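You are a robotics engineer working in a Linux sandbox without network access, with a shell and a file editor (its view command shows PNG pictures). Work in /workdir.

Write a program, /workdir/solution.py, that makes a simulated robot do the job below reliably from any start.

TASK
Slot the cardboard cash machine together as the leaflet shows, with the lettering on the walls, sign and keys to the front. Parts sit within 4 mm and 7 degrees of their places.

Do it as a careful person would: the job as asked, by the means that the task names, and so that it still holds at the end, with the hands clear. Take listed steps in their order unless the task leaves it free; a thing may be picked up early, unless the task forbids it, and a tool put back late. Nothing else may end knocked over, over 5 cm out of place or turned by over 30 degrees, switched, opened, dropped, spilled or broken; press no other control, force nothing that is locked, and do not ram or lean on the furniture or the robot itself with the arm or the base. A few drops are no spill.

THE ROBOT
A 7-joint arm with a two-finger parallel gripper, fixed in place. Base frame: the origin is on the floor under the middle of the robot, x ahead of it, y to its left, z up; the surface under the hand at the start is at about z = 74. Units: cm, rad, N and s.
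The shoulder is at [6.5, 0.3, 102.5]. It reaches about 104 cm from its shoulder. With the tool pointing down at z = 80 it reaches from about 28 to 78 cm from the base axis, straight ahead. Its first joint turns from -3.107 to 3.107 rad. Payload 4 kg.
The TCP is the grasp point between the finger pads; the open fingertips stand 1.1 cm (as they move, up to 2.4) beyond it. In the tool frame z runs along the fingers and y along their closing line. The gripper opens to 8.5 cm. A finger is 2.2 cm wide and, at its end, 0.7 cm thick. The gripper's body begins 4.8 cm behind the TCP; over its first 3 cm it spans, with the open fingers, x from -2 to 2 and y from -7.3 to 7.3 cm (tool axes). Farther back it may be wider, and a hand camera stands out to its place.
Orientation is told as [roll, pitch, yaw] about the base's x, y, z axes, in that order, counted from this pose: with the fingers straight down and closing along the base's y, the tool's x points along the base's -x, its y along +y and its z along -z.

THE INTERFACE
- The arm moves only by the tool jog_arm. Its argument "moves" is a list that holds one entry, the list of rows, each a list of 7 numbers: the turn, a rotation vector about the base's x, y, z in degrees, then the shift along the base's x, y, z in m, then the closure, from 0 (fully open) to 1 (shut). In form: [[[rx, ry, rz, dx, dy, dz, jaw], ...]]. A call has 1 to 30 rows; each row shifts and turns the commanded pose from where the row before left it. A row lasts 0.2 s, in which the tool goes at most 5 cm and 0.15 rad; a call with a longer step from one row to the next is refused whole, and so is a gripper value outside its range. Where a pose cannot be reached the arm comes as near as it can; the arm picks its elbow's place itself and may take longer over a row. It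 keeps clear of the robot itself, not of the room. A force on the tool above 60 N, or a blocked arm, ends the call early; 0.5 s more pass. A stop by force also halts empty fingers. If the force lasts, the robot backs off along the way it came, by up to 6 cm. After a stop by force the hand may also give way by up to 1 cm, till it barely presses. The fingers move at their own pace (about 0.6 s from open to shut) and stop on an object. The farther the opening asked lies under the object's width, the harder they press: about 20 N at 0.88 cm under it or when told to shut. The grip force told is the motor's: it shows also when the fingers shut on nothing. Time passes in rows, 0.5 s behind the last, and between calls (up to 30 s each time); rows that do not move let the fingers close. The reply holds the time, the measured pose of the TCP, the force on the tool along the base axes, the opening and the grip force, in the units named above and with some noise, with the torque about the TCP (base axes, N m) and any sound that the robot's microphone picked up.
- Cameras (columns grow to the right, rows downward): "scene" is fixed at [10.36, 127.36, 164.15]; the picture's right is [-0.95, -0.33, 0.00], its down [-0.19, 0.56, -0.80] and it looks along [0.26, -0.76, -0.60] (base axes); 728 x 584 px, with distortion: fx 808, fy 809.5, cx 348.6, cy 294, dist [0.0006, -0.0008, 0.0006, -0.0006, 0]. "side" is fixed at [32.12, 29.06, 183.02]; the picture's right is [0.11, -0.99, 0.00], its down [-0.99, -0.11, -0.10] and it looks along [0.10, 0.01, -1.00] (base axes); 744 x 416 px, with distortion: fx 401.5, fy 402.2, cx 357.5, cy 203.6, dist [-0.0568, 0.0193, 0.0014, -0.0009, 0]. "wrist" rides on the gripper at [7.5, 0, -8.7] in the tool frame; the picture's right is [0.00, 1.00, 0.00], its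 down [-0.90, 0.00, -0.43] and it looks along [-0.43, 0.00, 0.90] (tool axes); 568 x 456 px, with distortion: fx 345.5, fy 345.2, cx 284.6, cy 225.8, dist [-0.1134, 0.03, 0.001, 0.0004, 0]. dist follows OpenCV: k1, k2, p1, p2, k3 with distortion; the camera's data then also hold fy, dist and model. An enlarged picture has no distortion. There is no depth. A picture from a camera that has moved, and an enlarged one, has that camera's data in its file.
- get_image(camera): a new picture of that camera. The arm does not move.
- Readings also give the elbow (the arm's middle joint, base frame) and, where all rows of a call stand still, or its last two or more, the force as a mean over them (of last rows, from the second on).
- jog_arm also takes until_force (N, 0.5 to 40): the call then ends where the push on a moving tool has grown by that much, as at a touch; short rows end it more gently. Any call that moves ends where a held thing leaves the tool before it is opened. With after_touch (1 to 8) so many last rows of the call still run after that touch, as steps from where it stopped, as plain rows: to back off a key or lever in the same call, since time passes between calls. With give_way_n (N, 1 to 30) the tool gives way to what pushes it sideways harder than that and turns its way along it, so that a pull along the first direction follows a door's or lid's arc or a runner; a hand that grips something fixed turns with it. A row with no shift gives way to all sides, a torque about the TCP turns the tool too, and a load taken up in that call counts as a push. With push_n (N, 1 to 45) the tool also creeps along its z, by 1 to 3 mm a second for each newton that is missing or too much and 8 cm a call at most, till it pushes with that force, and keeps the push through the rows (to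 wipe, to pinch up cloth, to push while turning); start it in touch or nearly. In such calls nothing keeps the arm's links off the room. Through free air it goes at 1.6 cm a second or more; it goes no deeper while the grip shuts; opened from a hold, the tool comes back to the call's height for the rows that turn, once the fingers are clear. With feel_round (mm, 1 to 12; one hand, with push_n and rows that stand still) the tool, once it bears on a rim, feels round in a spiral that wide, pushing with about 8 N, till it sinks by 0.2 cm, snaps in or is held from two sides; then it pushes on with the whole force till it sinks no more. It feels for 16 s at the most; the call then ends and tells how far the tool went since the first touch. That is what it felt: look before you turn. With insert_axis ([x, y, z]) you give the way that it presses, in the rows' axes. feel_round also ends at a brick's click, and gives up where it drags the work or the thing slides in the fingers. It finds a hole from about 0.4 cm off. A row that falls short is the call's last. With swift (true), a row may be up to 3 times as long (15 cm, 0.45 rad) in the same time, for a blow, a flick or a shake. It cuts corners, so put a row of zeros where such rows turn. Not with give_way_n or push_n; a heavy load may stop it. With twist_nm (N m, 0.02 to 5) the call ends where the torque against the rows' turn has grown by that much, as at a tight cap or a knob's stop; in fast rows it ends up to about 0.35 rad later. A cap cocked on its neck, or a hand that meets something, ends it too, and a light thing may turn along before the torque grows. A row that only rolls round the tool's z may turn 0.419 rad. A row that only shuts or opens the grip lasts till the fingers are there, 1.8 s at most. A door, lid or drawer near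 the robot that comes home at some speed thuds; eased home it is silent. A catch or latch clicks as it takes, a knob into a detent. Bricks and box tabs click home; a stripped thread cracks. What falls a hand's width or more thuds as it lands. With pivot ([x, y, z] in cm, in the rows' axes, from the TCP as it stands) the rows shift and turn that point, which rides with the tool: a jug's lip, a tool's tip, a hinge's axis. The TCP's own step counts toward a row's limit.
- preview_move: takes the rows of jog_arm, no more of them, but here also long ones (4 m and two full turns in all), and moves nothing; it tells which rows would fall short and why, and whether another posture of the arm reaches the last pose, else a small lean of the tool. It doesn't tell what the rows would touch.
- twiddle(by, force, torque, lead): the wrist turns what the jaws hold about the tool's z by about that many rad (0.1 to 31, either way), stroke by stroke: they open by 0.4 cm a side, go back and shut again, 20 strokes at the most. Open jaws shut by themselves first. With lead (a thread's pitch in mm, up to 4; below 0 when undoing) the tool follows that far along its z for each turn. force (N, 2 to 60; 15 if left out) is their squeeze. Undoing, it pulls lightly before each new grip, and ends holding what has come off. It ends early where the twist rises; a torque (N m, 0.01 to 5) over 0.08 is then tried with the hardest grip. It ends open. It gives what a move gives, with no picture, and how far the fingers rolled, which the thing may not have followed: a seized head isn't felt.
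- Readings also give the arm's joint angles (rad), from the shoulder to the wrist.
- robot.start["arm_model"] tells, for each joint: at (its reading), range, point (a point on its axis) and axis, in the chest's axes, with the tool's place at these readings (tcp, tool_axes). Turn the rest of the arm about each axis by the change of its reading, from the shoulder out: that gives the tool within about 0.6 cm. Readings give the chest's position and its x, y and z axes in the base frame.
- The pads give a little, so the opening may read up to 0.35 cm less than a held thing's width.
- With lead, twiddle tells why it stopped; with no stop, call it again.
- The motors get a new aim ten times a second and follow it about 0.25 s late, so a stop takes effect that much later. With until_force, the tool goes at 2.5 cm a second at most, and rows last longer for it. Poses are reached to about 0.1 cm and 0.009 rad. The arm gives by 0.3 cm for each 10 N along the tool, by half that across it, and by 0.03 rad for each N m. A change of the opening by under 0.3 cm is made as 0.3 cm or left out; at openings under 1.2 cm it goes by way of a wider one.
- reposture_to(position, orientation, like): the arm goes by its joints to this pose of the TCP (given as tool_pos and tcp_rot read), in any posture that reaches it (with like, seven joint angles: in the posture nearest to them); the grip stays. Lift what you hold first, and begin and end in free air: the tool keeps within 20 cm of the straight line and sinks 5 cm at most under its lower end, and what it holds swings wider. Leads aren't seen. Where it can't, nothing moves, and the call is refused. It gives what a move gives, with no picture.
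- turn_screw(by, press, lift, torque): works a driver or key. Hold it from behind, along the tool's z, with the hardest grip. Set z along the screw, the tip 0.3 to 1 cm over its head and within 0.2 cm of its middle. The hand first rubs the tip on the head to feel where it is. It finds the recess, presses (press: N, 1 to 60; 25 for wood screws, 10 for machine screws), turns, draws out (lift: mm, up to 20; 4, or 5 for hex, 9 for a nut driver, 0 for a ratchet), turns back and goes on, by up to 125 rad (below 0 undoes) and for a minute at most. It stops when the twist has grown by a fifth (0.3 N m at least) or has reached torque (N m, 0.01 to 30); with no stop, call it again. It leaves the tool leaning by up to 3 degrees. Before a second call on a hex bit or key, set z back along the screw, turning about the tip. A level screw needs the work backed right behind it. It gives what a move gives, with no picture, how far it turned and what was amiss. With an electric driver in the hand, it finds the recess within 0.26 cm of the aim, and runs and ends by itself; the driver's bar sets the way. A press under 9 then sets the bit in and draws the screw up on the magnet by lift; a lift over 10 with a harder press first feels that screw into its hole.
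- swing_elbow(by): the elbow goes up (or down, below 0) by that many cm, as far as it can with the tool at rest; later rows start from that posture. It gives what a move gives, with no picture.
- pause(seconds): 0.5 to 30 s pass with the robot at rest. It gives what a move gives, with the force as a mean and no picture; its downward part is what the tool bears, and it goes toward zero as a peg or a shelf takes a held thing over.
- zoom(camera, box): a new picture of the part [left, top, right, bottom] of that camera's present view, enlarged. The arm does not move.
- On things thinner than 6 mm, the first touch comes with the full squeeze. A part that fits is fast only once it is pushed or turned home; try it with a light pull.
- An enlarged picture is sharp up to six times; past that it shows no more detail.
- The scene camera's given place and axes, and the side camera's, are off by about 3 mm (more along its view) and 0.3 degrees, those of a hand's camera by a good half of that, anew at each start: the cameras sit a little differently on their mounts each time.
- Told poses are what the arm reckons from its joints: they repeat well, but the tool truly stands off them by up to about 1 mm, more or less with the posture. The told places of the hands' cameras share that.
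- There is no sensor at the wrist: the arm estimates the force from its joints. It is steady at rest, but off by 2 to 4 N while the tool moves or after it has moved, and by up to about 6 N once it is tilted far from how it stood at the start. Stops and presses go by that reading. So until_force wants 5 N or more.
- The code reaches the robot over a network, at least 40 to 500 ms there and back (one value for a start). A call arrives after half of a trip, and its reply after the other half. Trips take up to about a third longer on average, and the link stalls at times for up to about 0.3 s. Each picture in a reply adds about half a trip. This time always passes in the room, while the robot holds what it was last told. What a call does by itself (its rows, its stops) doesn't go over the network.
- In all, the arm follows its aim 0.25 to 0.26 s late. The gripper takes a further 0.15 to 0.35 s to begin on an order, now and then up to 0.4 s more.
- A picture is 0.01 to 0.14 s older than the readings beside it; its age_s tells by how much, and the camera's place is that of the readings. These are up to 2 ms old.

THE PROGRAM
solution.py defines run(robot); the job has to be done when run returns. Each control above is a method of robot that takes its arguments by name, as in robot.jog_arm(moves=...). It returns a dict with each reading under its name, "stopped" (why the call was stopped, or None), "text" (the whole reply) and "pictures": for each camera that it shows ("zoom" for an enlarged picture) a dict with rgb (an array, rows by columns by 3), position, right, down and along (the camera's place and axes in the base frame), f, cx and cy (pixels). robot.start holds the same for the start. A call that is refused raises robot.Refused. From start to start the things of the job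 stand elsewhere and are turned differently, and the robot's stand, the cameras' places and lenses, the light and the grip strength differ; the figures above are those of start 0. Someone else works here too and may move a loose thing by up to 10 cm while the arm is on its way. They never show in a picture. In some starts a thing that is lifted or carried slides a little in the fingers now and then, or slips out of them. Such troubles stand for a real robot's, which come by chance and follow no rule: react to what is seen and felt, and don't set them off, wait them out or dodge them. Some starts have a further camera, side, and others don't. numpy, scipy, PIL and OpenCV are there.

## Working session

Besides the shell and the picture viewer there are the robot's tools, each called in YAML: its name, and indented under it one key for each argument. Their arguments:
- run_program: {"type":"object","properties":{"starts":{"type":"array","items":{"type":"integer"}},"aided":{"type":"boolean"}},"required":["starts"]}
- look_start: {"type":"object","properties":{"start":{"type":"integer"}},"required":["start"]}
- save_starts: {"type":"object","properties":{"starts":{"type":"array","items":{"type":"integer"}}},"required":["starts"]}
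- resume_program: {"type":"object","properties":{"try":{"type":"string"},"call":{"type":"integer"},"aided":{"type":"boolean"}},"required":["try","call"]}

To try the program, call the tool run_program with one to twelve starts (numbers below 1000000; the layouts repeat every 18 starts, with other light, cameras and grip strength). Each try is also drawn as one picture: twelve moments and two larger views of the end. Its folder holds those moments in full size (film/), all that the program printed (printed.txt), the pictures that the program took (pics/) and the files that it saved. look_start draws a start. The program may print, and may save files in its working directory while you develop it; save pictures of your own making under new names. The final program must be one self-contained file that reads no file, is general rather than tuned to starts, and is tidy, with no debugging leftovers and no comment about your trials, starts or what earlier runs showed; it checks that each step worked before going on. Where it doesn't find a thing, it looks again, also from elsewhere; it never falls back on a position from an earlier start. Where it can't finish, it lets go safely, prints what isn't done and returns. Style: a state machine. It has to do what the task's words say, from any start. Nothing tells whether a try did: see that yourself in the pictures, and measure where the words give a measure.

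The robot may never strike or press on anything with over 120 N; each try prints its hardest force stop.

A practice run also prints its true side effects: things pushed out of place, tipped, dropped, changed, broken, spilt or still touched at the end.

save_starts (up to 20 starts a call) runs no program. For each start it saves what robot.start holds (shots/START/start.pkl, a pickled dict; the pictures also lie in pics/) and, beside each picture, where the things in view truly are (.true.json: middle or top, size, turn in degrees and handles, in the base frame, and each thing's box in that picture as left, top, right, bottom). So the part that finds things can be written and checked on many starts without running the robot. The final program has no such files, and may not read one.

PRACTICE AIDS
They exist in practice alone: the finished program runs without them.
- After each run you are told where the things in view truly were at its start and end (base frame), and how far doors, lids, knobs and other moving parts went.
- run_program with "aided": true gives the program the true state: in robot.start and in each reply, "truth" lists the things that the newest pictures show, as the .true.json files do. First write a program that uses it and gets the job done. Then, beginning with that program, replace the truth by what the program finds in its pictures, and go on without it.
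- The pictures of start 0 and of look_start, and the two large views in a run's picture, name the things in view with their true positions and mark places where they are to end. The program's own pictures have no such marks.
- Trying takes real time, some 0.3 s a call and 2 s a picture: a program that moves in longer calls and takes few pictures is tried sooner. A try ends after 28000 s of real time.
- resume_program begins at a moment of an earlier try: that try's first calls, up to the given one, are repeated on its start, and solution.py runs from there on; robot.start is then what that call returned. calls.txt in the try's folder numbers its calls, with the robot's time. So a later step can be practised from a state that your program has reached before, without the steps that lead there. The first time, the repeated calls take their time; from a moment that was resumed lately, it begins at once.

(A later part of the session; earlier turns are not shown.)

```bash
cd /workdir; cat src/c_vision.py; cat hooks.py; cat seg.sh; cat mktail.py
```

```text
# ----------------------------------------------------------------------------
# Pictures, and fitting shapes to their edges
# ----------------------------------------------------------------------------

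class View:
    """A picture with its camera. `mount` corrects the camera's told pose."""

    def __init__(self, picture, mount=None, hand=()):
        axes = np.array([picture[k] for k in ('right', 'down', 'along')], float).T
        self.told = pose(picture['position'], Rotation.from_matrix(axes).as_matrix())
        self.T = self.told if mount is None else self.told @ mount
        self.f = np.array([picture['f'], picture.get('fy', picture['f'])])
        self.centre = np.array([picture['cx'], picture['cy']])
        self.dist = picture.get('dist')
        self.rgb = cv2.GaussianBlur(np.asarray(picture['rgb'], np.float32), (0, 0), 0.7)
        self.size = np.array(self.rgb.shape[1::-1])
        self.hand = list(hand)

    @property
    def eye(self):
        return self.T[:3, 3]

    def project(self, points, T=None):
        p = apply(inv(self.T if T is None else T), points)
        xy = p[..., :2] / np.maximum(p[..., 2:], 1e-3)
        if self.dist is not None:
            k1, k2, p1, p2 = self.dist[:4]
            x, y = xy[..., 0], xy[..., 1]
            r2 = np.minimum(x * x + y * y, 2.0)
            xy = xy * (1 + k1 * r2 + k2 * r2 * r2)[..., None] + np.stack(
                [2 * p1 * x * y + p2 * (r2 + 2 * x * x), p1 * (r2 + 2 * y * y) + 2 * p2 * x * y], -1)
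        return xy * self.f + self.centre

    def onto(self, pixels, height):
        """The points at this height that the pixels show."""
        xy = (np.reshape(pixels, (-1, 2)) - self.centre) / self.f
        if self.dist is not None:
            xy = cv2.undistortPoints(xy[:, None], np.eye(3), np.array(self.dist, float))[:, 0]
        rays = np.c_[xy, np.ones(len(xy))] @ self.T[:3, :3].T
        return self.eye + rays * ((height - self.eye[2]) / rays[:, 2:])

    def shows(self, pixels, margin=3):
        return ((pixels > margin) & (pixels < self.size - 1 - margin)).all(-1)

    def sample(self, pixels, image=None):
        at = np.asarray(pixels, np.float32)
        return cv2.remap(self.rgb if image is None else image, at[..., 0], at[..., 1],
                         cv2.INTER_LINEAR, borderMode=cv2.BORDER_REPLICATE)

    def sees(self, points, bodies):
        """Which points are in the picture and hidden neither by a body nor by the hand."""
        seen = self.shows(self.project(points))
        for shape, T in [*bodies, *self.hand]:
            if seen.any():
                seen[seen] = ~shape.blocks(T, points[seen], self.eye)
        return seen


class Edges:
    """The picture's contrast across each visible edge point of a shape."""

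    def __init__(self, view, shape, T, basis, bodies, most):
        self.view = view
        p, along, n1, n2 = shape.edges.transpose(1, 0, 2)
        to_eye = unit(apply(inv(T), view.eye) - p)
        f1, f2 = (n1 * to_eye).sum(1), (n2 * to_eye).sum(1)
        outline = f1 * f2 < 0
        crease = (np.minimum(f1, f2) > 0.12) & ((n1 * n2).sum(1) < 0.75)
        i = np.flatnonzero((outline | crease) & (np.abs((along * to_eye).sum(1)) < 0.97))
        i = thinned(i[view.shows(view.project(apply(T, p[i])))], 3 * most)
        i = thinned(i[view.sees(apply(T, p[i]), [(shape, T), *bodies])], most)
        self.points = p[i]
        if not len(i):
            return
        self.pixels = view.project(apply(T, self.points))
        tangent = view.project(apply(T, self.points + 0.1 * along[i])) - self.pixels
        self.normals = unit(tangent[:, ::-1] * [1, -1])
        outward = view.project(apply(T, self.points + 0.05 * (n1 + n2)[i])) - self.pixels
        self.normals *= np.where((outward * self.normals).sum(1) < 0, -1, 1)[:, None]
        self.slopes = np.stack([self.offsets(T @ step(b * 0.05), self.pixels) / 0.05
                                for b in basis.T], 1)
        distance = norm(apply(T, self.points) - view.eye, axis=1)
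        self.noise = np.hypot(0.5, 0.01 * view.f[0] / distance)
        swell = ((self.pixels - self.pixels.mean(0)) * self.normals).sum(1) * (distance.mean() / 1500) ** 2
        self.flaws = np.c_[self.noise, swell, self.normals * view.f[0] * distance.mean() / 230000]
        self.blur = max(1.0, self.noise.mean())
        self.reach = int(np.clip(3 * np.percentile(norm(self.slopes, axis=1), 90), 6 * self.blur, 90))
        line = self.pixels[:, None] + np.arange(-self.reach - 1, self.reach + 2)[:, None] \
            * self.normals[:, None]
        profile = np.mean([view.sample(line + s * tangent[:, None]) for s in (-1, -0.5, 0, 0.5, 1)], 0)
        change = norm(profile[:, 2:] - profile[:, :-2], axis=2)
        self.contrast = change / (profile[:, 1:-1].mean(2) + 60) * view.shows(line[:, 1:-1], 1)
        self.response = self.contrast / (self.contrast + 0.12)

    def offsets(self, T, pixels):
        return ((self.view.project(apply(T, self.points)) - pixels) * self.normals).sum(1)

    def score(self, trials, blur):
        """The summed response for each trial error of the pose."""
        r = self.response
        if blur > 1:
            r = cv2.GaussianBlur(maximum_filter1d(r, int(blur) | 1, axis=1), (0, 1), blur / 2)
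        at = np.clip(np.rint(self.slopes @ trials.T) + self.reach, 0, 2 * self.reach).astype(int)
        return np.take_along_axis(r, at, 1).sum(0)

    def peaks(self, expected, width):
        """The offset and the strength of the best edge near each expected offset."""
        c = self.contrast
        left, mid, right = c[:, :-2], c[:, 1:-1], c[:, 2:]
        at = np.arange(1, 2 * self.reach) - self.reach \
            + 0.5 * (left - right) / np.minimum(left - 2 * mid + right, -1e-6)
        strength = self.response[:, 1:-1] * ((mid >= left) & (mid > right) & (mid > 0.035))
        worth = strength * np.exp(-0.5 * ((at - expected[:, None]) / width) ** 2)
        rows, best = np.arange(len(c)), worth.argmax(1)
        return at[rows, best], worth[rows, best]


class Fit:
    """A shape's pose, refined from a guess so that its edges meet those in the views.

    basis: the guess's likely errors, in the shape's frame (see spread).
    support: the share of the visible edge points that found an edge. merit: how well they did.
    strain: how far the pose had to move. doubt: what is left of the basis after the fit.
    seed: above 0, the search sets out from a random pose.
    """

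    def __init__(self, shape, guess, basis, views, bodies=(), most=260, seed=0):
        rng = np.random.default_rng(seed)
        total = rng.normal(size=basis.shape[1]) * 0.8 * (seed > 0)
        self.T, self.support, self.merit, self.count, self.doubt = guess @ step(basis @ total), 0.0, 0.0, 0, basis
        self.strain, self.matches = 0.0, []
        for scale in (1.0, 0.25, 0.0):
            sets = [Edges(v, shape, self.T, basis * max(scale, 0.05), bodies, most) for v in views]
            sets = [s for s in sets if len(s.points)]
            if not sets:
                return
            u = self.search(sets, total, scale, rng) if scale else np.zeros_like(total)
            u = self.settle(sets, u, total, max(scale, 0.05), basis)
            total += u * max(scale, 0.05)
            self.T = self.T @ step(basis @ u * max(scale, 0.05))
        self.strain = 0.002 * total @ total

    @classmethod
    def best(cls, *arguments):
        """The best of several fits that set out from different poses."""
        return max((cls(*arguments, seed=seed) for seed in range(8)), key=lambda fit: fit.merit - fit.strain)

    @staticmethod
    def search(sets, total, scale, rng):
        """Sample poses, ever closer round the best ones."""
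        count = sum(len(s.points) for s in sets)
        size = np.median(np.concatenate([norm(s.slopes, axis=1) for s in sets]))
        best = np.zeros((1, len(total)))
        for width in (1.2, 0.5, 0.22, 0.1, 0.05):
            trials = best[rng.integers(len(best), size=700)] + width * rng.normal(size=(700, len(total)))
            trials = np.vstack([best, trials])
            score = sum(s.score(trials, 0.4 * width * size) for s in sets) / count
            score -= 0.004 * ((total + scale * trials) ** 2).sum(1)
            best = trials[np.argsort(-score)[:24 if width > 0.2 else 6]]
        return best[0]

    def settle(self, sets, u, total, scale, basis):
        """Weighted least squares on the nearest edges.

        Each view may see the shape a little fat, and a far one a little scaled and shifted.
        """
        n, extra = len(u), np.zeros(4 * len(sets))
        own = np.repeat(np.eye(len(sets)), [len(s.points) for s in sets], 0)
        noise = np.concatenate([s.noise for s in sets])
        slopes = np.hstack([np.vstack([s.slopes for s in sets]), block_diag(*(s.flaws for s in sets))])
        trust = 1 / noise ** 2 / (own @ np.maximum(1, own.sum(0) / 50))
        prior = np.r_[np.full(n, scale), extra + 1]
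        u = np.r_[u, extra]
        for width in (2.5, 1.8, 1.3, 1.3, 1.3):
            expected = np.split(slopes @ u, np.cumsum(own.sum(0)).astype(int)[:-1])
            found = [s.peaks(e, width * s.blur) for s, e in zip(sets, expected)]
            at, worth = (np.concatenate(v) for v in zip(*found))
            weighted = slopes.T * worth * trust
            hessian = weighted @ slopes + np.diag(prior ** 2)
            u = np.linalg.solve(hessian, weighted @ at - np.r_[scale * total, extra])
        self.count, self.support, self.merit = len(at), np.mean(worth > 0.15), worth.mean()
        self.doubt = basis * scale @ np.linalg.cholesky(np.linalg.inv(hessian)[:n, :n])
        self.matches = [(s.view, s.points, s.pixels + s.normals * a[:, None], s.normals, w)
                        for s, (a, w) in zip(sets, found)]
        return u[:n]


def calibrate(sightings, T, pads):
    """The base's pose and the correction of the hand camera's mount.

    sightings: (view, fit) of the base from several sides; pads: (view, fit, tool pose).
    """
    def error(view, fit, body, mount, shift, degrees):
        d = unstep(inv(fit.T) @ view.T @ inv(view.told @ mount) @ body)
        noise = np.hstack([fit.doubt, spread(shift, degrees, pivot=apply(inv(fit.T), view.eye))])
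        return np.linalg.solve(np.linalg.cholesky(noise @ noise.T), d)

    def misfit(d):
        body, mount = T @ step(d[:6]), step(d[6:])
        return np.concatenate([*(error(v, f, body, mount, 0.05, 0.06) for v, f in sightings),
                               *(error(v, f, tool, mount, 0.015, 0.1) for v, f, tool in pads),
                               unstep(body)[3:5] / 0.0005, d[6:9] / 0.3, d[9:] / 0.005])

    d = least_squares(misfit, np.zeros(12), loss='soft_l1', f_scale=2, x_scale=[1, 1, 1, .03, .03, .03] * 2).x
    return T @ step(d[:6]), step(d[6:])

import resource,pickle,time,io,base64,zlib,traceback,builtins
np.set_printoptions(precision=2,suppress=True,linewidth=200,floatmode='fixed')
def show(T):
    d=unstep(T); return np.r_[d[:3],np.degrees(d[3:])]
LOG=dict(calls=0,views=[],fits=[],label='',t0=time.time(),states=[],sim=0,brief=[])
_f=open('dev.txt','w',buffering=1)
def log(*a): builtins.print(*a,file=_f)
def print(*a): builtins.print(*a); log('!!',*a)
JOB=[None]
def hook(robot):
    def wrap(name):
        f=getattr(robot,name)
        def g(**k):
            t=time.time(); LOG['calls']+=name!='preview_move' or COUNT_PREVIEW
            try: r=f(**k)
            except robot.Refused as e: log('   REFUSED',name,e); raise
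            if 'tool_pos' in r:
                LOG['sim']=r['t']; j=JOB[0]; off=''
                if j is not None and j.held is not None and j.goal is not None:
                    j.arm.note(r); off=f"off {j.bench.kit[:3,:3].T@j.offset()} rot {np.degrees(j.bench.kit[:3,:3].T@Rotation.from_matrix((j.arm.tool@j.held@inv(j.goal))[:3,:3]).as_rotvec())}"
                log(f"   {LOG['calls']} {name[:3]}",len(k['moves'][0]) if 'moves' in k else '',*[f'{x[:2]}={k[x]}' for x in k if x not in('moves','position','orientation','like')],'t',r['t'],off or r['tool_pos'],'F',r['contact_force'],'w',r['gripper_width'],r['grip_force'],*(('q',np.round(r['joint angles'],1).tolist()) if len(k.get('moves',[[0]*9])[0])>8 and 'until_force' not in k else ()),f'{time.time()-t:.0f}s',(r['stopped'] or '')[:48],*[f'{x}:{r[x]}' for x in r if x not in KEYS0 and not x.startswith('stopped')])
            elif name=='preview_move' and 'fall' in r['text']: log('   preview',len(k['moves'][0]),r['text'][:300])
            return r
        setattr(robot,name,g)
    for n in ('jog_arm','reposture_to','preview_move','zoom','get_image','swing_elbow','pause'): wrap(n)
COUNT_PREVIEW=True
KEYS0={'stopped','text','t','tool_pos','tcp_rot','contact_force','torque','gripper_width','grip_force','joint angles','elbow','chest position','chest axes','pictures',"joints allow a turn about the tool's z of",'mean force','hardest press of base, trunk or arm so far','stops so far'}
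_look=Eyes.look
def look(self,name,points=None):
    v=_look(self,name,points); v.call=LOG['calls']
    LOG['views'].append(dict(call=v.call,name=name,T=v.T,tool=self.arm.tool,width=self.arm.width,joints=self.arm.joints,label=LOG['label'])); return v
Eyes.look=look
SHAPES={id(v):k for k,v in list(globals().items()) if isinstance(v,Shape)}
_fit=Fit.__init__
def fit(self,shape,guess,basis,views,*a,**k):
    _fit(self,shape,guess,basis,views,*a,**k)
    if 'seed' not in k: tell(self,shape,guess,basis,views)
_best=Fit.best
def best(*a):
    f=_best(*a); tell(f,*a[:4]); return f
Fit.best=best
def tell(self,shape,guess,basis,views):
    n=SHAPES.get(id(shape),'group'); calls=[getattr(v,'call',0) for v in views]
    if not LOG.get('quiet'):
        log('     fit',n,calls,show(inv(guess)@self.T),f'{self.support:.2f}/{self.merit:.2f}',self.count,'sd',norm(self.doubt[:3],axis=1))
        LOG['fits'].append(dict(name=n,guess=guess,basis=basis,T=self.T,calls=calls,viewT=[v.T for v in views],label=LOG['label'],support=self.support,matches=[(getattr(m[0],'call',0),m[0].project(apply(self.T,m[1])).astype(np.float32),m[4].astype(np.float32)) for m in self.matches]))
Fit.__init__=fit
def quiet(name,tell=None):
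    f=globals()[name]
    def g(*a,**k):
        LOG['quiet']=True; t=time.time()
        try: r=f(*a,**k)
        finally: LOG['quiet']=False
        if tell: log('    ',name,tell(r,*a),f'{time.time()-t:.0f}s')
        return r
    globals()[name]=g
quiet('find_kit'); _find=Bench.find
def find(self,part,views,least):
    LOG['quiet']=True; t=time.time(); LOG['conv']=[]
    try: _find(self,part,views,least)
    finally: LOG['quiet']=False
    log('     find',part.name,len(views),show(self.at[part]) if part in self.at else None,[(round(c,2),*(inv(self.kit)@T)[:3,3].round(1).tolist()) for c,T in sorted(LOG['conv'],key=lambda x:-x[0])[:3]],f'{time.time()-t:.0f}s')
Bench.find=find
_conv=conviction
def conviction(shape,fit,clues):
    r=float(_conv(shape,fit,clues)); LOG['conv'].append((r,fit.T)); return r
_sway=Bench.sway
def sway(self,*a):
    r=_sway(self,*a); log('     sway',r,np.degrees([self.at[w][1,2] for w in self.swaying()])); return r
Bench.sway=sway
quiet('choose_grasp',lambda g,*a:g and f"c{g.cost:.2f} w{g.width} o{g.opening:.1f} r{g.release:.1f} tcp{g.tool[:3,3]} z{g.tool[:3,2]} cam{g.tool[:3,0]}")
_like=likeness
def likeness(shape,fit,tints):
    r=_like(shape,fit,tints)
    if not LOG.get('quiet'): log(f'     like {r:.2f}')
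    return r
class P(pickle.Pickler):
    def persistent_id(self,o):
        if isinstance(o,Part): return ('part',o.name)
        if o is JOB[0].robot: return ('robot',0)
        if isinstance(o,np.ndarray):
            if o.size>20000: return ('none',0)
            for p in PARTS:
                if o is p.rack: return ('rack',p.name)
        if isinstance(o,type) and globals().get(o.__name__) is o and o.__name__ in('Job','Arm','Eyes','Pilot','Bench','Chain','View','Grasp','Hunt'): return ('class',o.__name__)
def snapshot(j):
    b=io.BytesIO(); P(b,protocol=2).dump(j); return zlib.compress(b.getvalue())
def restore(data,robot):
    PART={p.name:p for p in PARTS}
    class U(pickle.Unpickler):
        def persistent_load(self,i): return {'part':lambda:PART[i[1]],'robot':lambda:robot,'none':lambda:None,'rack':lambda:PART[i[1]].rack,'class':lambda:globals()[i[1]]}[i[0]]()
    return U(io.BytesIO(zlib.decompress(data))).load()
class Halt(BaseException): pass
def trace(name):
    f=getattr(Job,name)
    def g(self):
        JOB[0]=self; LOG['label']=f'{self.part.name if self.part else ""}:{name}'
        if name=='choose' and len(self.bench.fitted)>=LOG.get('upto',99): raise Halt
        if time.time()-LOG['t0']>LOG.get('limit',1e9): raise Halt
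        log(f"== {LOG['label']} call {LOG['calls']} real {time.time()-LOG['t0']:.0f}"+f' mem {resource.getrusage(0).ru_maxrss//1024}'*(name=='choose'))
        try: LOG['states'].append((LOG['calls'],LOG['label'],snapshot(self)))
        except Exception as e: log('snapshot failed',e)
        if name=='choose': dump()
        r=f(self)
        if name=='verify' and self.part in self.bench.at: log('     seated',self.part.name,show(inv(self.part.place)@self.bench.at[self.part]))
        return r
    setattr(Job,name,g)
for n in [n for n in 'survey choose scan plan approach grip carry align align_again insert release verify recover finish set_down put_back inspect'.split() if hasattr(Job,n)]: trace(n)
def dump(**k): pickle.dump({**LOG,**k},open('log.pkl','wb'))
def run(robot):
    hook(robot); LOG.update(OPTIONS)
    if 'state' in OPTIONS:
        j=restore(base64.b64decode(OPTIONS['state']),robot); state=getattr(j,OPTIONS['at']); LOG['calls']=OPTIONS['call']; LOG['state']=None
    else: j=Job(robot); state=j.survey
    JOB[0]=j
    try: j.run(state)
    except Halt: pass
    except Exception: print(traceback.format_exc()[-900:])
    finally: dump(kit=j.bench.kit,mounts=j.eyes.mounts)
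    builtins.print('fitted',len(j.bench.fitted),'sim',LOG['sim'],'real',round(time.time()-LOG['t0']))
PATIENCE=OPTIONS.get('patience',3)
#!/bin/bash
# seg.sh RUN 'from regex' 'to regex' [maxlines]
sed -n "/== $2/,/== $3/p" runs/$1/dev.txt | grep -v -e 'like' -e 'fit KEYS \[[0-9]*\] .* 120 sd' | sed 's/stopped in row.*/STOP/; s/ sd \[.*//; s/ q \[.*//; s/ real [0-9]*//; s/  */ /g' | cut -c1-140 | head -${4:-60}
import sys,json,glob
# mktail.py "START:part,part!,..." ...  ('!' = let it drop on its first carry; 'part!0.8' = at that share of the way)
scen=[]
for a in sys.argv[1:]:
    s,parts=a.split(':'); s=int(s)
    t={x['name']:x for f in glob.glob(f'/workdir/shots/{s%18}/pics/*.true.json') for x in json.load(open(f))['things']}
    b=t['back wall']; scen.append((b['centre'][:2],s,parts.split(',')))
open('tail2.py','w').write('\nSCEN='+repr(scen)+'''
T2=dict(plan=None,armed=None,dropped=set(),failed=set())
def scenario(self):
    if T2['plan'] is None:
        p=(self.bench.kit@PARTS[12].rack)[:2,3]; _,s,T2['plan']=min(SCEN,key=lambda x:norm(x[0]-p)); T2['rng']=np.random.default_rng(s)
        print('scenario',s,T2['plan'])
    return {x.split('!')[0].strip('~'):x.split('!')[1:] for x in T2['plan']}
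Bench.missing=lambda self:[p for p in PARTS if p not in self.at and p not in T2['failed']]
def choose(self):
    todo=scenario(self)
    for p in PARTS:
        if self.setbacks[p]>=PATIENCE and p not in T2['failed'] or any(h in [f.name for f in T2['failed']] for h in p.hosts):
            if p not in T2['failed']: print('GIVEN UP',p.name)
            T2['failed'].add(p)
    left=[p for p in PARTS if p not in self.bench.fitted and p.name in todo and p not in T2['failed']]
    if not left: return self.finish
    self.part,self.grasp=left[0],None
    return self.scan if self.bench.missing() else self.plan
Job.choose=choose; trace('choose')
_carry=Job.carry; _move=Arm.move
def carry(self):
    how=scenario(self)[self.part.name]
    if how and self.part not in T2['dropped']:
        T2['dropped'].add(self.part); T2['armed']=float(how[0]) if how[0] else T2['rng'].uniform(.15,.95)
    return _carry(self)
def move(self,*poses,stride=4.6,**o):
    if T2['armed'] and len(poses)>3:
        rows=self.rows(poses,stride,.145); d=np.cumsum(norm(np.array(rows)[:,3:5],axis=1)); k=int(np.searchsorted(d,T2['armed']*d[-1])); log('   DROP at',round(T2['armed'],2)); T2['armed']=None
        rows=[list(r) for r in rows[:k+1]]
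        for r in rows[-2:]: r[6]=max(0,1-(self.width+1.2)/8.55)
        if len(rows)>30: self.robot.jog_arm(moves=[rows[:-10]]); rows=rows[-10:]
        self.robot.jog_arm(moves=[rows]); self.note(self.robot.pause(seconds=1)); self.squeeze=0
        return False
    return _move(self,*poses,stride=stride,**o)
_pinch=Arm.pinch
def pinch(self,width):
    j=JOB[0]; g=j.grasp
    if j.part.name+'~' in T2['plan'] and (j.part,0) not in T2['dropped']:
        T2['dropped'].add((j.part,0)); rng=T2['rng']; true=self.tool
        P=apply(inv(true)@g.taken,j.part.shape.skin[0][:,0]); depth=tip(width)-P[np.abs(P[:,0])<1.1,2].min()
        d=min(rng.uniform(.5,1.5),depth-.35); a=rng.uniform(-5,5); log('   SLIDE',round(d,2),round(a,1),'depth',round(depth,2))
        self.move(shifted(true,d*Z)@pose(R=turn(Y,a))); r=_pinch(self,width); T2['true']=self.tool; self.tool=true; T2['fake']=True; return r
    return _pinch(self,width)
Arm.pinch=pinch
_out=Job.set_out
def set_out(self):
    if T2.pop('fake',0): self.arm.tool=T2['true']
    _out(self)
Job.set_out=set_out
Job.carry=carry; Arm.move=move
''')
```

```bash
cd /workdir; ./seg.sh 024_start14 'front wall:plan' 'back wall:plan' 70 | cut -c1-200
```

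```text
== front wall:plan call 245
 choose_grasp c0.96 w0.6 o1.6 r1.7 tcp[ 0.00 -2.72 2.56] z[ 0.00 -0.00 -1.00] cam[ 0.00 -1.00 0.00] 1s
== front wall:approach call 245
 247 jog 20 t 385.4 [26.34, -65.57, 85.01] F [-0.3, 1.1, -1.3] w 1.69 0.2
 fit FRONT [248] [ 0.04 -0.08 0.00 -0.06 1.02 -0.16] 1.00/0.73 178
 fit MONEY [249] [-0.02 -0.12 -0.04 -0.43 -0.89 -0.07] 1.00/0.81 120
== front wall:grip call 249
 250 jog 1 t 387.2 [26.46, -65.71, 84.65] F [-0.4, 1.4, -0.5] w 1.69 0.2 1s 
 251 jog 9 un=7 t 389.7 [26.33, -65.63, 80.84] F [-0.5, 0.6, 0.2] w 1.69 0.1 2s 
 252 jog 2 un=7 t 390.8 [26.45, -65.65, 80.45] F [-0.4, 0.5, 0.0] w 1.69 0.0 2s 
 SLIDE 1.25 -4.4 depth 2.78
 253 jog 1 t 392.1 [26.38, -65.61, 81.72] F [-1.8, 2.1, -0.1] w 1.69 0.1 1s 
 254 jog 1 t 393.6 [26.4, -65.59, 81.67] F [-0.8, 2.0, -0.2] w 0.61 24.4 3s 
 255 jog 2 t 394.8 off [ 6.67 -28.66 1.40] rot [ 4.06 0.97 -0.23] F [-0.3, 1.3, -0.6] w 0.61 23.9 3s 
== front wall:carry call 255
 257 jog 13 t 398.8 off [-0.07 0.07 7.23] rot [0.05 0.23 0.07] F [-0.8, 1.2, -0.4] w 0.65 24.8
== front wall:align call 257
 fit group [258] [ 0.02 0.05 0.10 -0.04 -0.06 -0.04] 0.72/0.52 243
 fit group [259] [-0.09 0.05 -0.12 -0.05 0.08 -0.09] 0.94/0.65 289
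 fit FRONT [258, 259] [ 0.01 -0.06 0.00 -0.38 -0.02 0.11] 0.45/0.24 345
 fit FRONT [258, 259] [ 0.00 -0.09 -0.04 -0.47 -0.00 0.04] 0.46/0.25 347
 fit FRONT [258, 259] [ 0.00 0.01 -0.00 -0.15 0.01 0.05] 0.45/0.25 345
 fit FRONT [258, 259] [ -0.01 -0.26 -0.34 -18.63 -0.04 0.07] 0.47/0.26 362
 fit FRONT [258, 259] [ 0.00 -0.04 -0.01 -0.50 -0.03 -0.09] 0.50/0.27 382
!! front wall: it is not in the fingers as it was taken
== front wall:recover call 259
== front wall:put_back call 259
 260 jog 1 t 401.7 off [-0.07 0.07 7.23] rot [0.05 0.23 0.07] F [-0.8, 1.2, -0.3] w 0.65 24.5 3s 
== front wall:carry call 260
 262 jog 14 t 405.6 off [ 0.08 -0.33 2.75] rot [-0.06 -0.50 -0.05] F [-2.5, -0.5, 7.1] w 0.61 24.9
== front wall:align call 262
 fit group [263] [ 0.01 0.01 0.21 -0.01 0.02 -0.03] 0.94/0.66 148
 fit group [264] [-0.09 0.01 -0.02 0.00 0.09 0.06] 0.95/0.64 328
 fit FRONT [263, 264] [ 0.00 -0.15 0.10 0.36 0.10 0.21] 0.70/0.43 367
 fit FRONT [263, 264] [-0.02 -0.17 0.26 -0.55 -0.08 0.35] 0.71/0.44 359
 fit FRONT [263, 264] [-0.02 -0.03 0.02 0.07 0.04 0.14] 0.70/0.43 344
 fit FRONT [263, 264] [ 0.01 -1.06 -1.41 -11.79 0.03 0.20] 0.76/0.49 399
 fit FRONT [263, 264] [-0.00 0.01 -0.01 0.14 0.02 0.03] 0.75/0.49 400
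 265 jog 2 t 409.2 off [ 0.01 -1.76 1.43] rot [-1.37 0.03 -0.01] F [-0.1, 0.5, 0.0] w 0.61 24.7 9s 
== front wall:align call 265
 fit group [266] [ 0.10 -0.02 0.15 -0.05 0.05 -0.11] 0.96/0.63 140
 fit group [267] [-0.17 -0.00 -0.05 -0.02 0.06 0.15] 0.98/0.70 281
 fit FRONT [266, 267] [ 0.04 -0.07 -0.01 -1.02 0.17 0.05] 0.75/0.52 430
 fit FRONT [266, 267] [ 0.05 -0.35 -0.07 -1.34 0.15 0.02] 0.78/0.53 425
 fit FRONT [266, 267] [ 0.00 -0.04 0.00 -0.34 0.08 -0.03] 0.79/0.53 424
 fit FRONT [266, 267] [-0.03 -2.66 0.13 -1.19 0.21 0.16] 0.85/0.56 326
 fit FRONT [266, 267] [ 0.06 -0.08 0.01 -1.14 0.23 -0.31] 0.86/0.59 381
 268 jog 1 t 412.7 off [-0.21 -4.46 1.84] rot [-2.94 0.25 -0.21] F [0.0, 0.5, 0.2] w 0.61 24.9 4s out of reach, approached as far as the arm
== front wall:align call 268
 fit group [269] [ 0.07 0.08 0.07 0.04 -0.04 -0.05] 0.98/0.63 140
 fit group [270] [-0.14 -0.09 0.04 -0.03 0.07 0.11] 0.98/0.70 282
 fit FRONT [269, 270] [ 0.01 0.05 -0.06 0.68 0.17 -0.02] 0.87/0.61 385
 fit FRONT [269, 270] [ 0.01 0.02 -0.17 0.74 0.15 -0.01] 0.87/0.61 387
 fit FRONT [269, 270] [ 0.00 -0.00 -0.02 0.03 0.06 0.01] 0.87/0.61 388
== front wall:insert call 270
 271 jog 9 un=8 t 417.0 off [ 0.03 -0.06 1.41] rot [ 0.00 0.12 -0.21] F [-0.8, 1.1, 0.9] w 0.61 24.6 6s 
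 272 jog 12 un=6 t 420.6 off [0.02 0.08 0.08] rot [ 0.40 0.01 -0.13] F [-0.2, 0.2, 0.3] w 0.61 24.9 9s STOP
== front wall:release call 272
 273 jog 1 t 421.9 off [0.05 0.04 0.07] rot [ 0.00 -0.21 -0.12] F [-0.6, -0.3, 0.2] w 1.58 0.1 4s 
 274 jog 3 t 423.1 [27.84, -64.26, 85.5] F [-1.3, 1.1, 0.0] w 1.58 0.1 1s 
== front wall:choose call 274 mem 424
== front wall:plan call 274
== front wall:inspect call 274
 276 jog 30 t 430.1 [47.41, -41.96, 108.75] F [-0.7, 0.1, -0.1] w 8.53 0.0
 277 jog 2 t 431.2 [48.25, -41.01, 108.72] F [0.0, 1.1, 0.6] w 8.53 0.0 1s 
 280 jog 26 t 437.8 [46.85, -42.73, 108.69] F [-0.3, 1.1, 0.0] w 8.53 0.0
 283 jog 15 t 442.0 [48.3, -42.57, 108.64] F [-0.9, 1.6, 0.6] w 8.53 0.0
 fit BATTERY [278, 281, 284, 285] [ 0.56 0.18 -0.22 1.03 -4.12 3.34] 0.69/0.38 349
 fit MOTOR [278, 281, 284, 285] [ 0.44 0.31 0.00 1.03 2.09 -0.05] 0.65/0.39 432
 fit ROLL [278, 281, 284, 285] [-0.29 -0.19 -0.01 2.03 -0.43 0.39] 0.28/0.12 340
```

```bash
cd /workdir; ls runs/024_start14 runs/024_start14/film | head -40; cat t12.py; grep -n -e 'thud' -e 'sound' runs/024_start14/dev.txt | head
```

```text
runs/024_start14:
calls.txt
dev.txt
film
film.png
log.pkl
pics
printed.txt
solution.py

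runs/024_start14/film:
00_0s.png
01_52s.png
02_88s.png
03_113s.png
04_170s.png
05_252s.png
06_349s.png
07_512s.png
08_757s.png
09_895s.png
10_1099s.png
11_1247s.png
from dev import *
import sys
def fits(run,calls,out,cols=3,size=(640,512),raw=False):
    L,V=runviews(run); ims=[]
    for c in calls:
        v=next(v for v in V if v.call==c)
        im=np.ascontiguousarray(cv2.imread(v.file))
        if not raw:
            last={}
            for f in L['fits']:
                for cc,px,w in f['matches']:
                    if cc==c: last[f['name']]=(px,w)
            for px,w in last.values():
                for q,ww in zip(px,w): cv2.circle(im,tuple(np.rint(q*16).astype(int)),14,(0,255,0) if ww>.15 else (0,0,255),-1,cv2.LINE_AA,4)
        cv2.putText(im,f'{c} {v.label}',(5,18),0,0.6,(255,255,0),2)
        ims.append(im)
    montage(ims,cols,out,size)
if __name__=='__main__':
    a=[x for x in sys.argv[2:] if x!='raw']
    fits('runs/'+sys.argv[1],[int(x) for x in a],'v/o.png',cols=2 if len(a) in(2,4) else min(3,len(a)),raw='raw' in sys.argv)
392:   262 jog 14 t 405.6 off [ 0.08 -0.33  2.75] rot [-0.06 -0.50 -0.05] F [-2.5, -0.5, 7.1] w 0.61 24.9 q [-1.3, 1.1, -0.1, 0.6, 0.1, 1.4, -1.1] 12s  heard:thud
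```

```bash
cd /workdir; python t12.py 024_start14 248 258 259 263 264 285 raw
```

```text
(no output)
```

View /workdir/v/o.png

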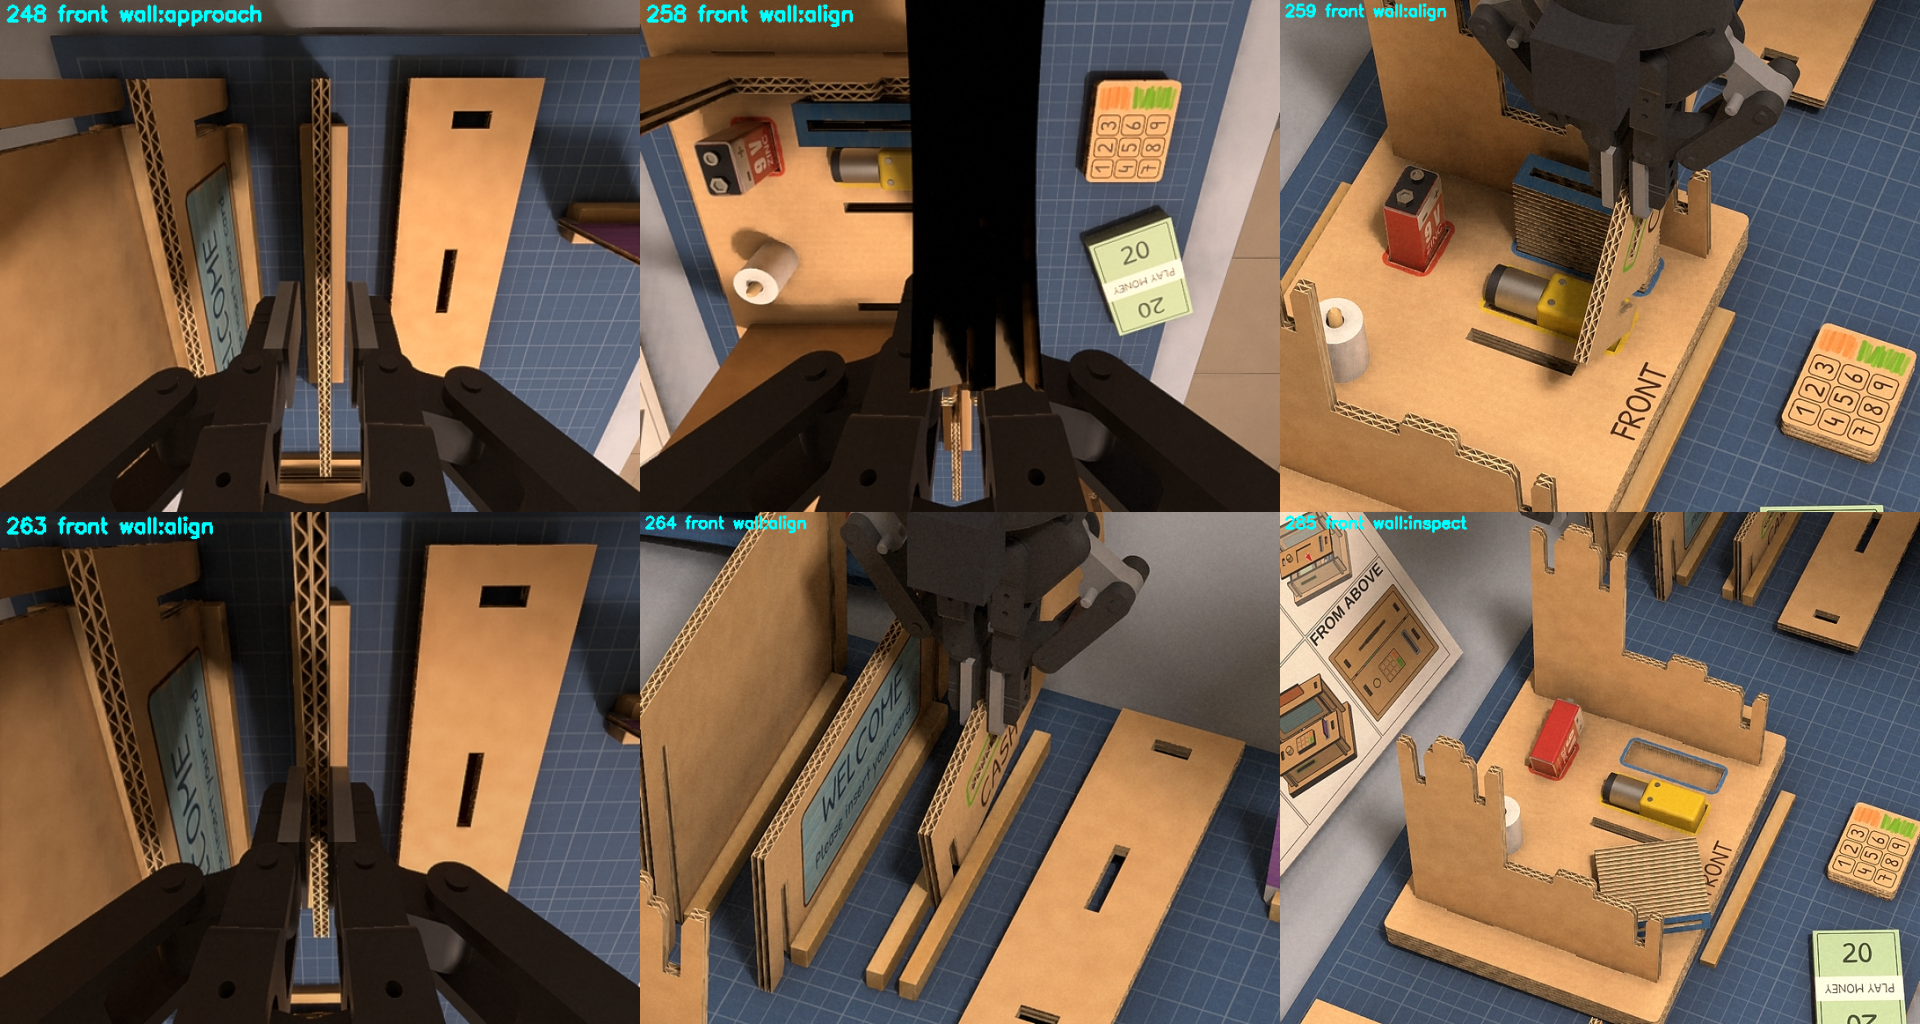

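```bash
cd /workdir; ./seg.sh 024_start13 'right side wall:plan' 'right side wall:insert' 40 | cut -c1-200; grep -n 'right side wall:align' runs/024_start13/dev.txt | head -3
```

```text
== right side wall:plan call 212
 choose_grasp c1.37 w0.6 o1.6 r1.7 tcp[ 1.12 0.00 -0.10] z[ 0.50 0.00 -0.87] cam[0.87 0.00 0.50] 2s
== right side wall:approach call 212
 214 jog 19 t 322.6 [51.54, 58.04, 87.31] F [-1.0, 0.5, 3.2] w 1.56 0.1
 fit SIDE [215] [ 0.04 0.02 0.06 0.58 -0.00 0.34] 0.96/0.66 211
 fit BATTERY [216] [-0.03 0.02 0.02 1.13 -1.12 0.20] 0.96/0.68 120
 fit MOTOR [216] [ 0.07 -0.07 -0.00 -0.68 0.72 0.28] 1.00/0.83 120
 fit ROLL [216] [-0.08 -0.11 -0.01 0.83 1.39 -0.04] 1.00/0.77 95
== right side wall:grip call 216
 217 jog 1 t 324.5 [51.75, 58.02, 86.89] F [-1.5, 2.0, 1.3] w 1.56 0.0 1s 
 218 jog 10 un=7 t 327.2 [53.86, 58.03, 83.37] F [-0.6, 3.0, 1.8] w 1.56 0.0 3s 
 219 jog 2 un=7 t 328.4 [54.11, 57.96, 82.72] F [-0.3, 1.7, 0.1] w 1.56 0.0 1s 
 SLIDE 0.58 -0.6 depth 2.89
 220 jog 1 t 329.4 [54.03, 58.05, 83.41] F [1.6, 1.8, -0.7] w 1.56 0.0 2s 
 221 jog 1 t 330.7 [54.09, 58.01, 83.37] F [0.1, 1.1, -0.6] w 0.6 40.8 2s 
 222 jog 3 t 332.8 off [-12.01 42.51 1.82] rot [0.11 0.51 0.47] F [0.5, 1.6, 0.8] w 0.6 19.7 6s 
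== right side wall:carry call 222
 224 jog 17 t 337.6 off [ 0.74 -0.03 3.88] rot [ 0.45 -1.78 -0.19] F [0.8, 2.7, 17.3] w 0.6 39.7
== right side wall:align call 224
 fit group [225] [-0.32 0.06 0.19 0.01 -0.05 0.05] 0.73/0.42 419
 fit group [226] [ 0.22 -0.06 -0.00 0.04 0.09 -0.07] 0.81/0.47 374
 fit SIDE [225, 226] [-0.02 0.03 0.06 -0.25 0.77 -0.01] 0.50/0.27 347
 fit SIDE [225, 226] [ 0.48 0.04 -0.18 0.08 8.10 -0.11] 0.56/0.30 365
 fit SIDE [225, 226] [-0.00 0.00 -0.01 0.04 0.02 0.04] 0.57/0.31 366
 fit SIDE [225, 226] [ 0.36 -0.05 -1.33 0.55 22.21 0.22] 0.88/0.56 437
 fit SIDE [225, 226] [-0.03 -0.01 0.03 0.32 0.74 0.78] 0.97/0.65 435
 228 jog 4 t 342.2 off [-1.59 -0.11 2.92] rot [ 0.13 0.38 -0.13] F [3.9, 1.5, 18.7] w 0.6 39.2 7s 
== right side wall:align call 228
 fit group [229] [-0.28 0.15 -0.05 -0.05 -0.06 0.49] 0.78/0.45 406
 fit group [230] [ 0.04 0.02 0.02 -0.05 -0.05 0.32] 0.97/0.59 137
 fit SIDE [229, 230] [0.08 0.01 0.05 0.16 1.95 0.33] 0.97/0.66 440
 fit SIDE [229, 230] [ 0.10 0.01 -0.03 0.14 2.15 0.31] 0.95/0.66 438
 fit SIDE [229, 230] [-0.01 -0.00 0.05 0.04 -0.06 0.12] 0.97/0.66 437
== right side wall:insert call 230
== right side wall:plan call 307
== right side wall:inspect call 307
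 preview 22 would fall short: row 18, 19, 20, 21 (row 18: joint 7 at its end (1 is at the shoulder); short by 2.4 cm and 0.122 rad; another 
 310 jog 30 t 481.0 [56.74, 35.83, 108.66] F [-1.3, 1.9, 1.2] w 8.51 0.2
 311 jog 13 t 484.3 [63.55, 24.84, 108.69] F [-0.9, 1.5, 0.3] w 8.51 0.2
 314 jog 26 t 490.8 [63.33, 22.15, 108.61] F [0.1, 1.7, 1.9] w 8.51 0.1
363:== right side wall:align call 224 real 631
372:== right side wall:align call 228 real 653
384:== right side wall:align call 235 real 689
```

```bash
cd /workdir; python t12.py 024_start13 216 225 226 230 raw
```

```text
(no output)
```

View /workdir/v/o.png

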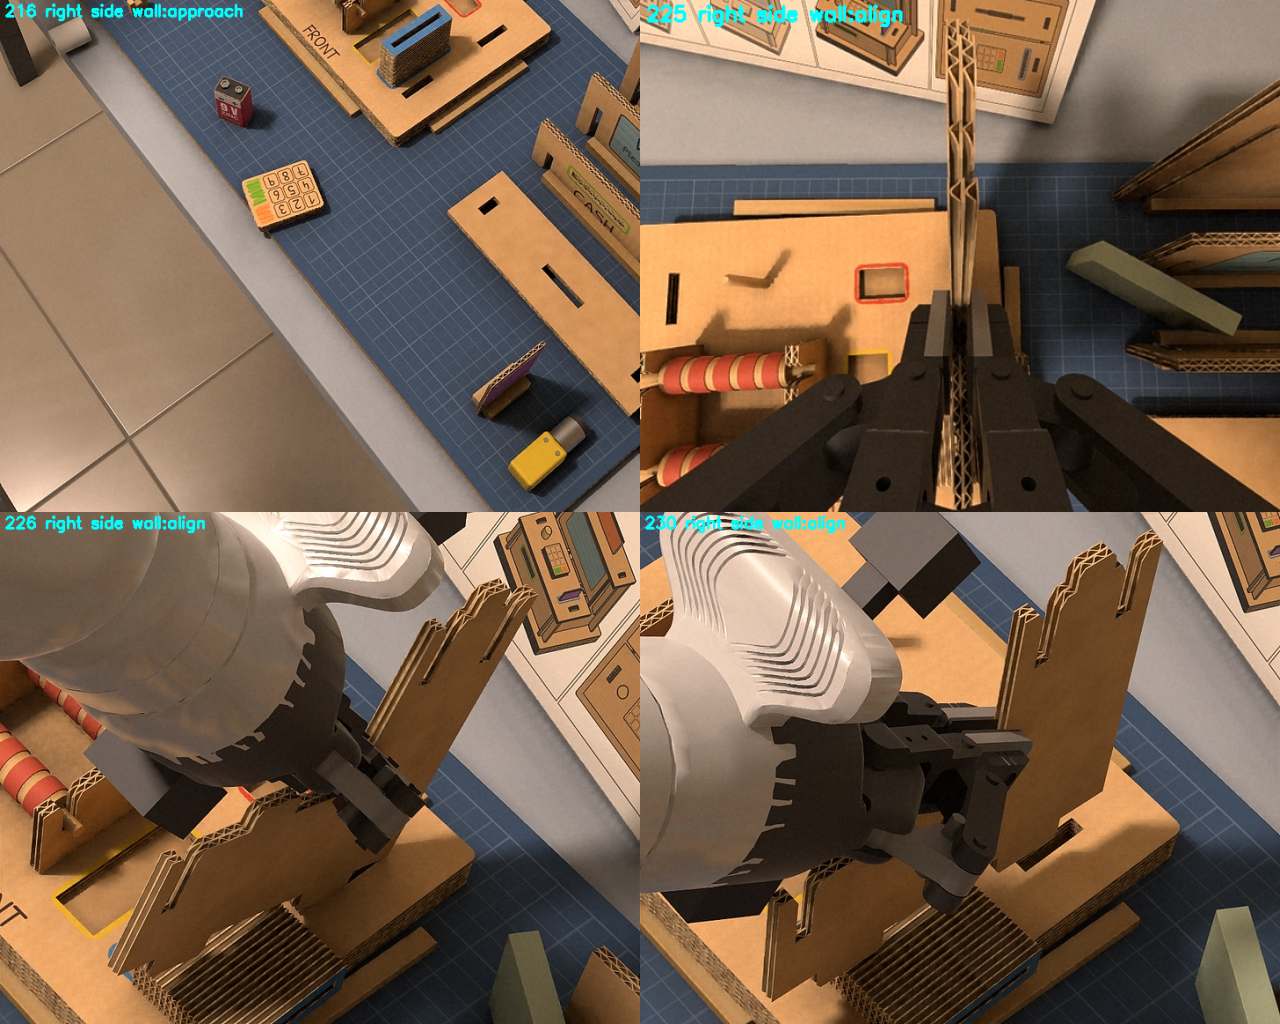

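```bash
cd /workdir; cat t43.py; cat replay.py; sed -n 1,298p src/a_geom.py | grep -n -A45 'class Obstacles'
```

```text
from replay import *
import sys
L=pickle.load(open('runs/018_start31/log.pkl','rb'))
for call,label,data in L['states']:
    if label=='receipt roll:approach' and call>160:
        j=restore(data); g=j.grasp; here=j.bench.kit@j.bench.at[j.part]; tool=g.taken@g.tool; before=j.backed_off(tool,here)
        goal=j.arm.chain.within_reach(before, NEAREST - 0.5, FARTHEST + 0.2)
        way=j.pilot.plan(j.arm.tool,goal,j.pilot.ways(goal)[0],[(hand(4.6),np.eye(4))],Obstacles(j.bench.bodies()))
        r,b,roll=j.arm.chain.stretch(np.array(way)); print(call,apart(before,goal),b.round(2),max(apart(a,c)[1] for a,c in zip(way,way[1:])))
from dev import *
import io,zlib,sys
def restore(data):
    class U(pickle.Unpickler):
        def persistent_load(self,i): return {'part':lambda:PART[i[1]],'robot':lambda:None,'none':lambda:None,'rack':lambda:PART[i[1]].rack,'class':lambda:globals()[i[1]]}[i[0]]()
    j=U(io.BytesIO(zlib.decompress(data))).load(); b=j.bench
    if not hasattr(b,'leads'):
        b.fitted=set(b.fitted); b.leads=defaultdict(list,{p:v[::-1] if isinstance(v,list) else [v] for p,v in b.lost.items()}); b.doubted=defaultdict(list)
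        j.shunned=defaultdict(list); j.setbacks=Counter(); j.inspected=True; j.__dict__.pop('staging')
        if j.grasp: j.grasp.gates=None; j.way=j.grasp.way
    return j
def moments(run,state,parts=None,first=False):
    """job at the beginning of each such state, with eyes that give the recorded views"""
    d='runs/'+run; L=pickle.load(open(d+'/log.pkl','rb'))
    files=sorted(f for f in glob.glob(d+'/pics/*.png') if not os.path.basename(f).startswith('000'))
    S=L['states']; done=set()
    for k,(call,label,data) in enumerate(S):
        name,st=label.split(':')
        if st!=state or (parts and not any(p in name if p!='card' else p==name for p in parts)) or (first and label in done): continue
        done.add(label)
        end=S[k+1][0] if k+1<len(S) else 1e9
        ms=[(f,m) for f,m in zip(files,L['views']) if call<m['call']<=end]
        if not ms: continue
        j=restore(data); j.views=[]; j.call=call; j.run_name=run
        for f,m in ms:
            v=View(picture(f)); v.T=m['T'].copy(); v.name=m['name']; v.call=m['call']; v.file=f
            v.hand=[(hand(round(m['width'],1),m['name']!='wrist'),m['tool'])]+(j.arm.chain.limbs(m['joints']) if m['name']!='wrist' else [])
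            j.views.append(v)
        m=ms[0][1]; j.arm.tool,j.arm.width,j.arm.joints=m['tool'],m['width'],m['joints']
        j.eyes.look=lambda name,points=None,j=j: next(v for v in j.views if v.name==name)
        j.old=[f for f in L['fits'] if f['calls'] and call<f['calls'][0]<=end]
        yield j
def fmt(a): return '['+' '.join(f'{x:5.2f}' for x in a)+']'
275:class Obstacles:
276-    """Bodies that a moving shape has to keep clear of."""
277-
278-    def __init__(self, bodies):
279-        self.bodies = list(bodies)
280-        self.points = Group(self.bodies).edges[:, 0]
281-        corners = [apply(T, shape.corners) for shape, T in self.bodies]
282-        self.low, self.high = (np.array([f(c, 0) for c in corners]) for f in (np.min, np.max))
283-
284-    def gap(self, shape, T, within):
285-        """The least distance of the shape at the pose T from them, told up to a limit."""
286-        corners = apply(T, shape.corners)
287-        low, high = corners.min(0) - within, corners.max(0) + within
288-        near = self.points[((self.points > low) & (self.points < high)).all(1)]
289-        gap = shape.gaps(T, near, within).min(initial=within)
290-        for i in np.flatnonzero(((self.high > low) & (self.low < high)).all(1)):
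291-            body, at = self.bodies[i]
292-            gap = min(gap, body.gaps(at, corners, within).min())
293-        return gap
294-
295-    def gaps(self, points, within):
296-        """The points' distances from them, told up to a limit."""
297-        flat = points.reshape(-1, 3)
298-        return np.min([shape.gaps(T, flat, within) for shape, T in self.bodies], 0).reshape(points.shape[:-1])
```

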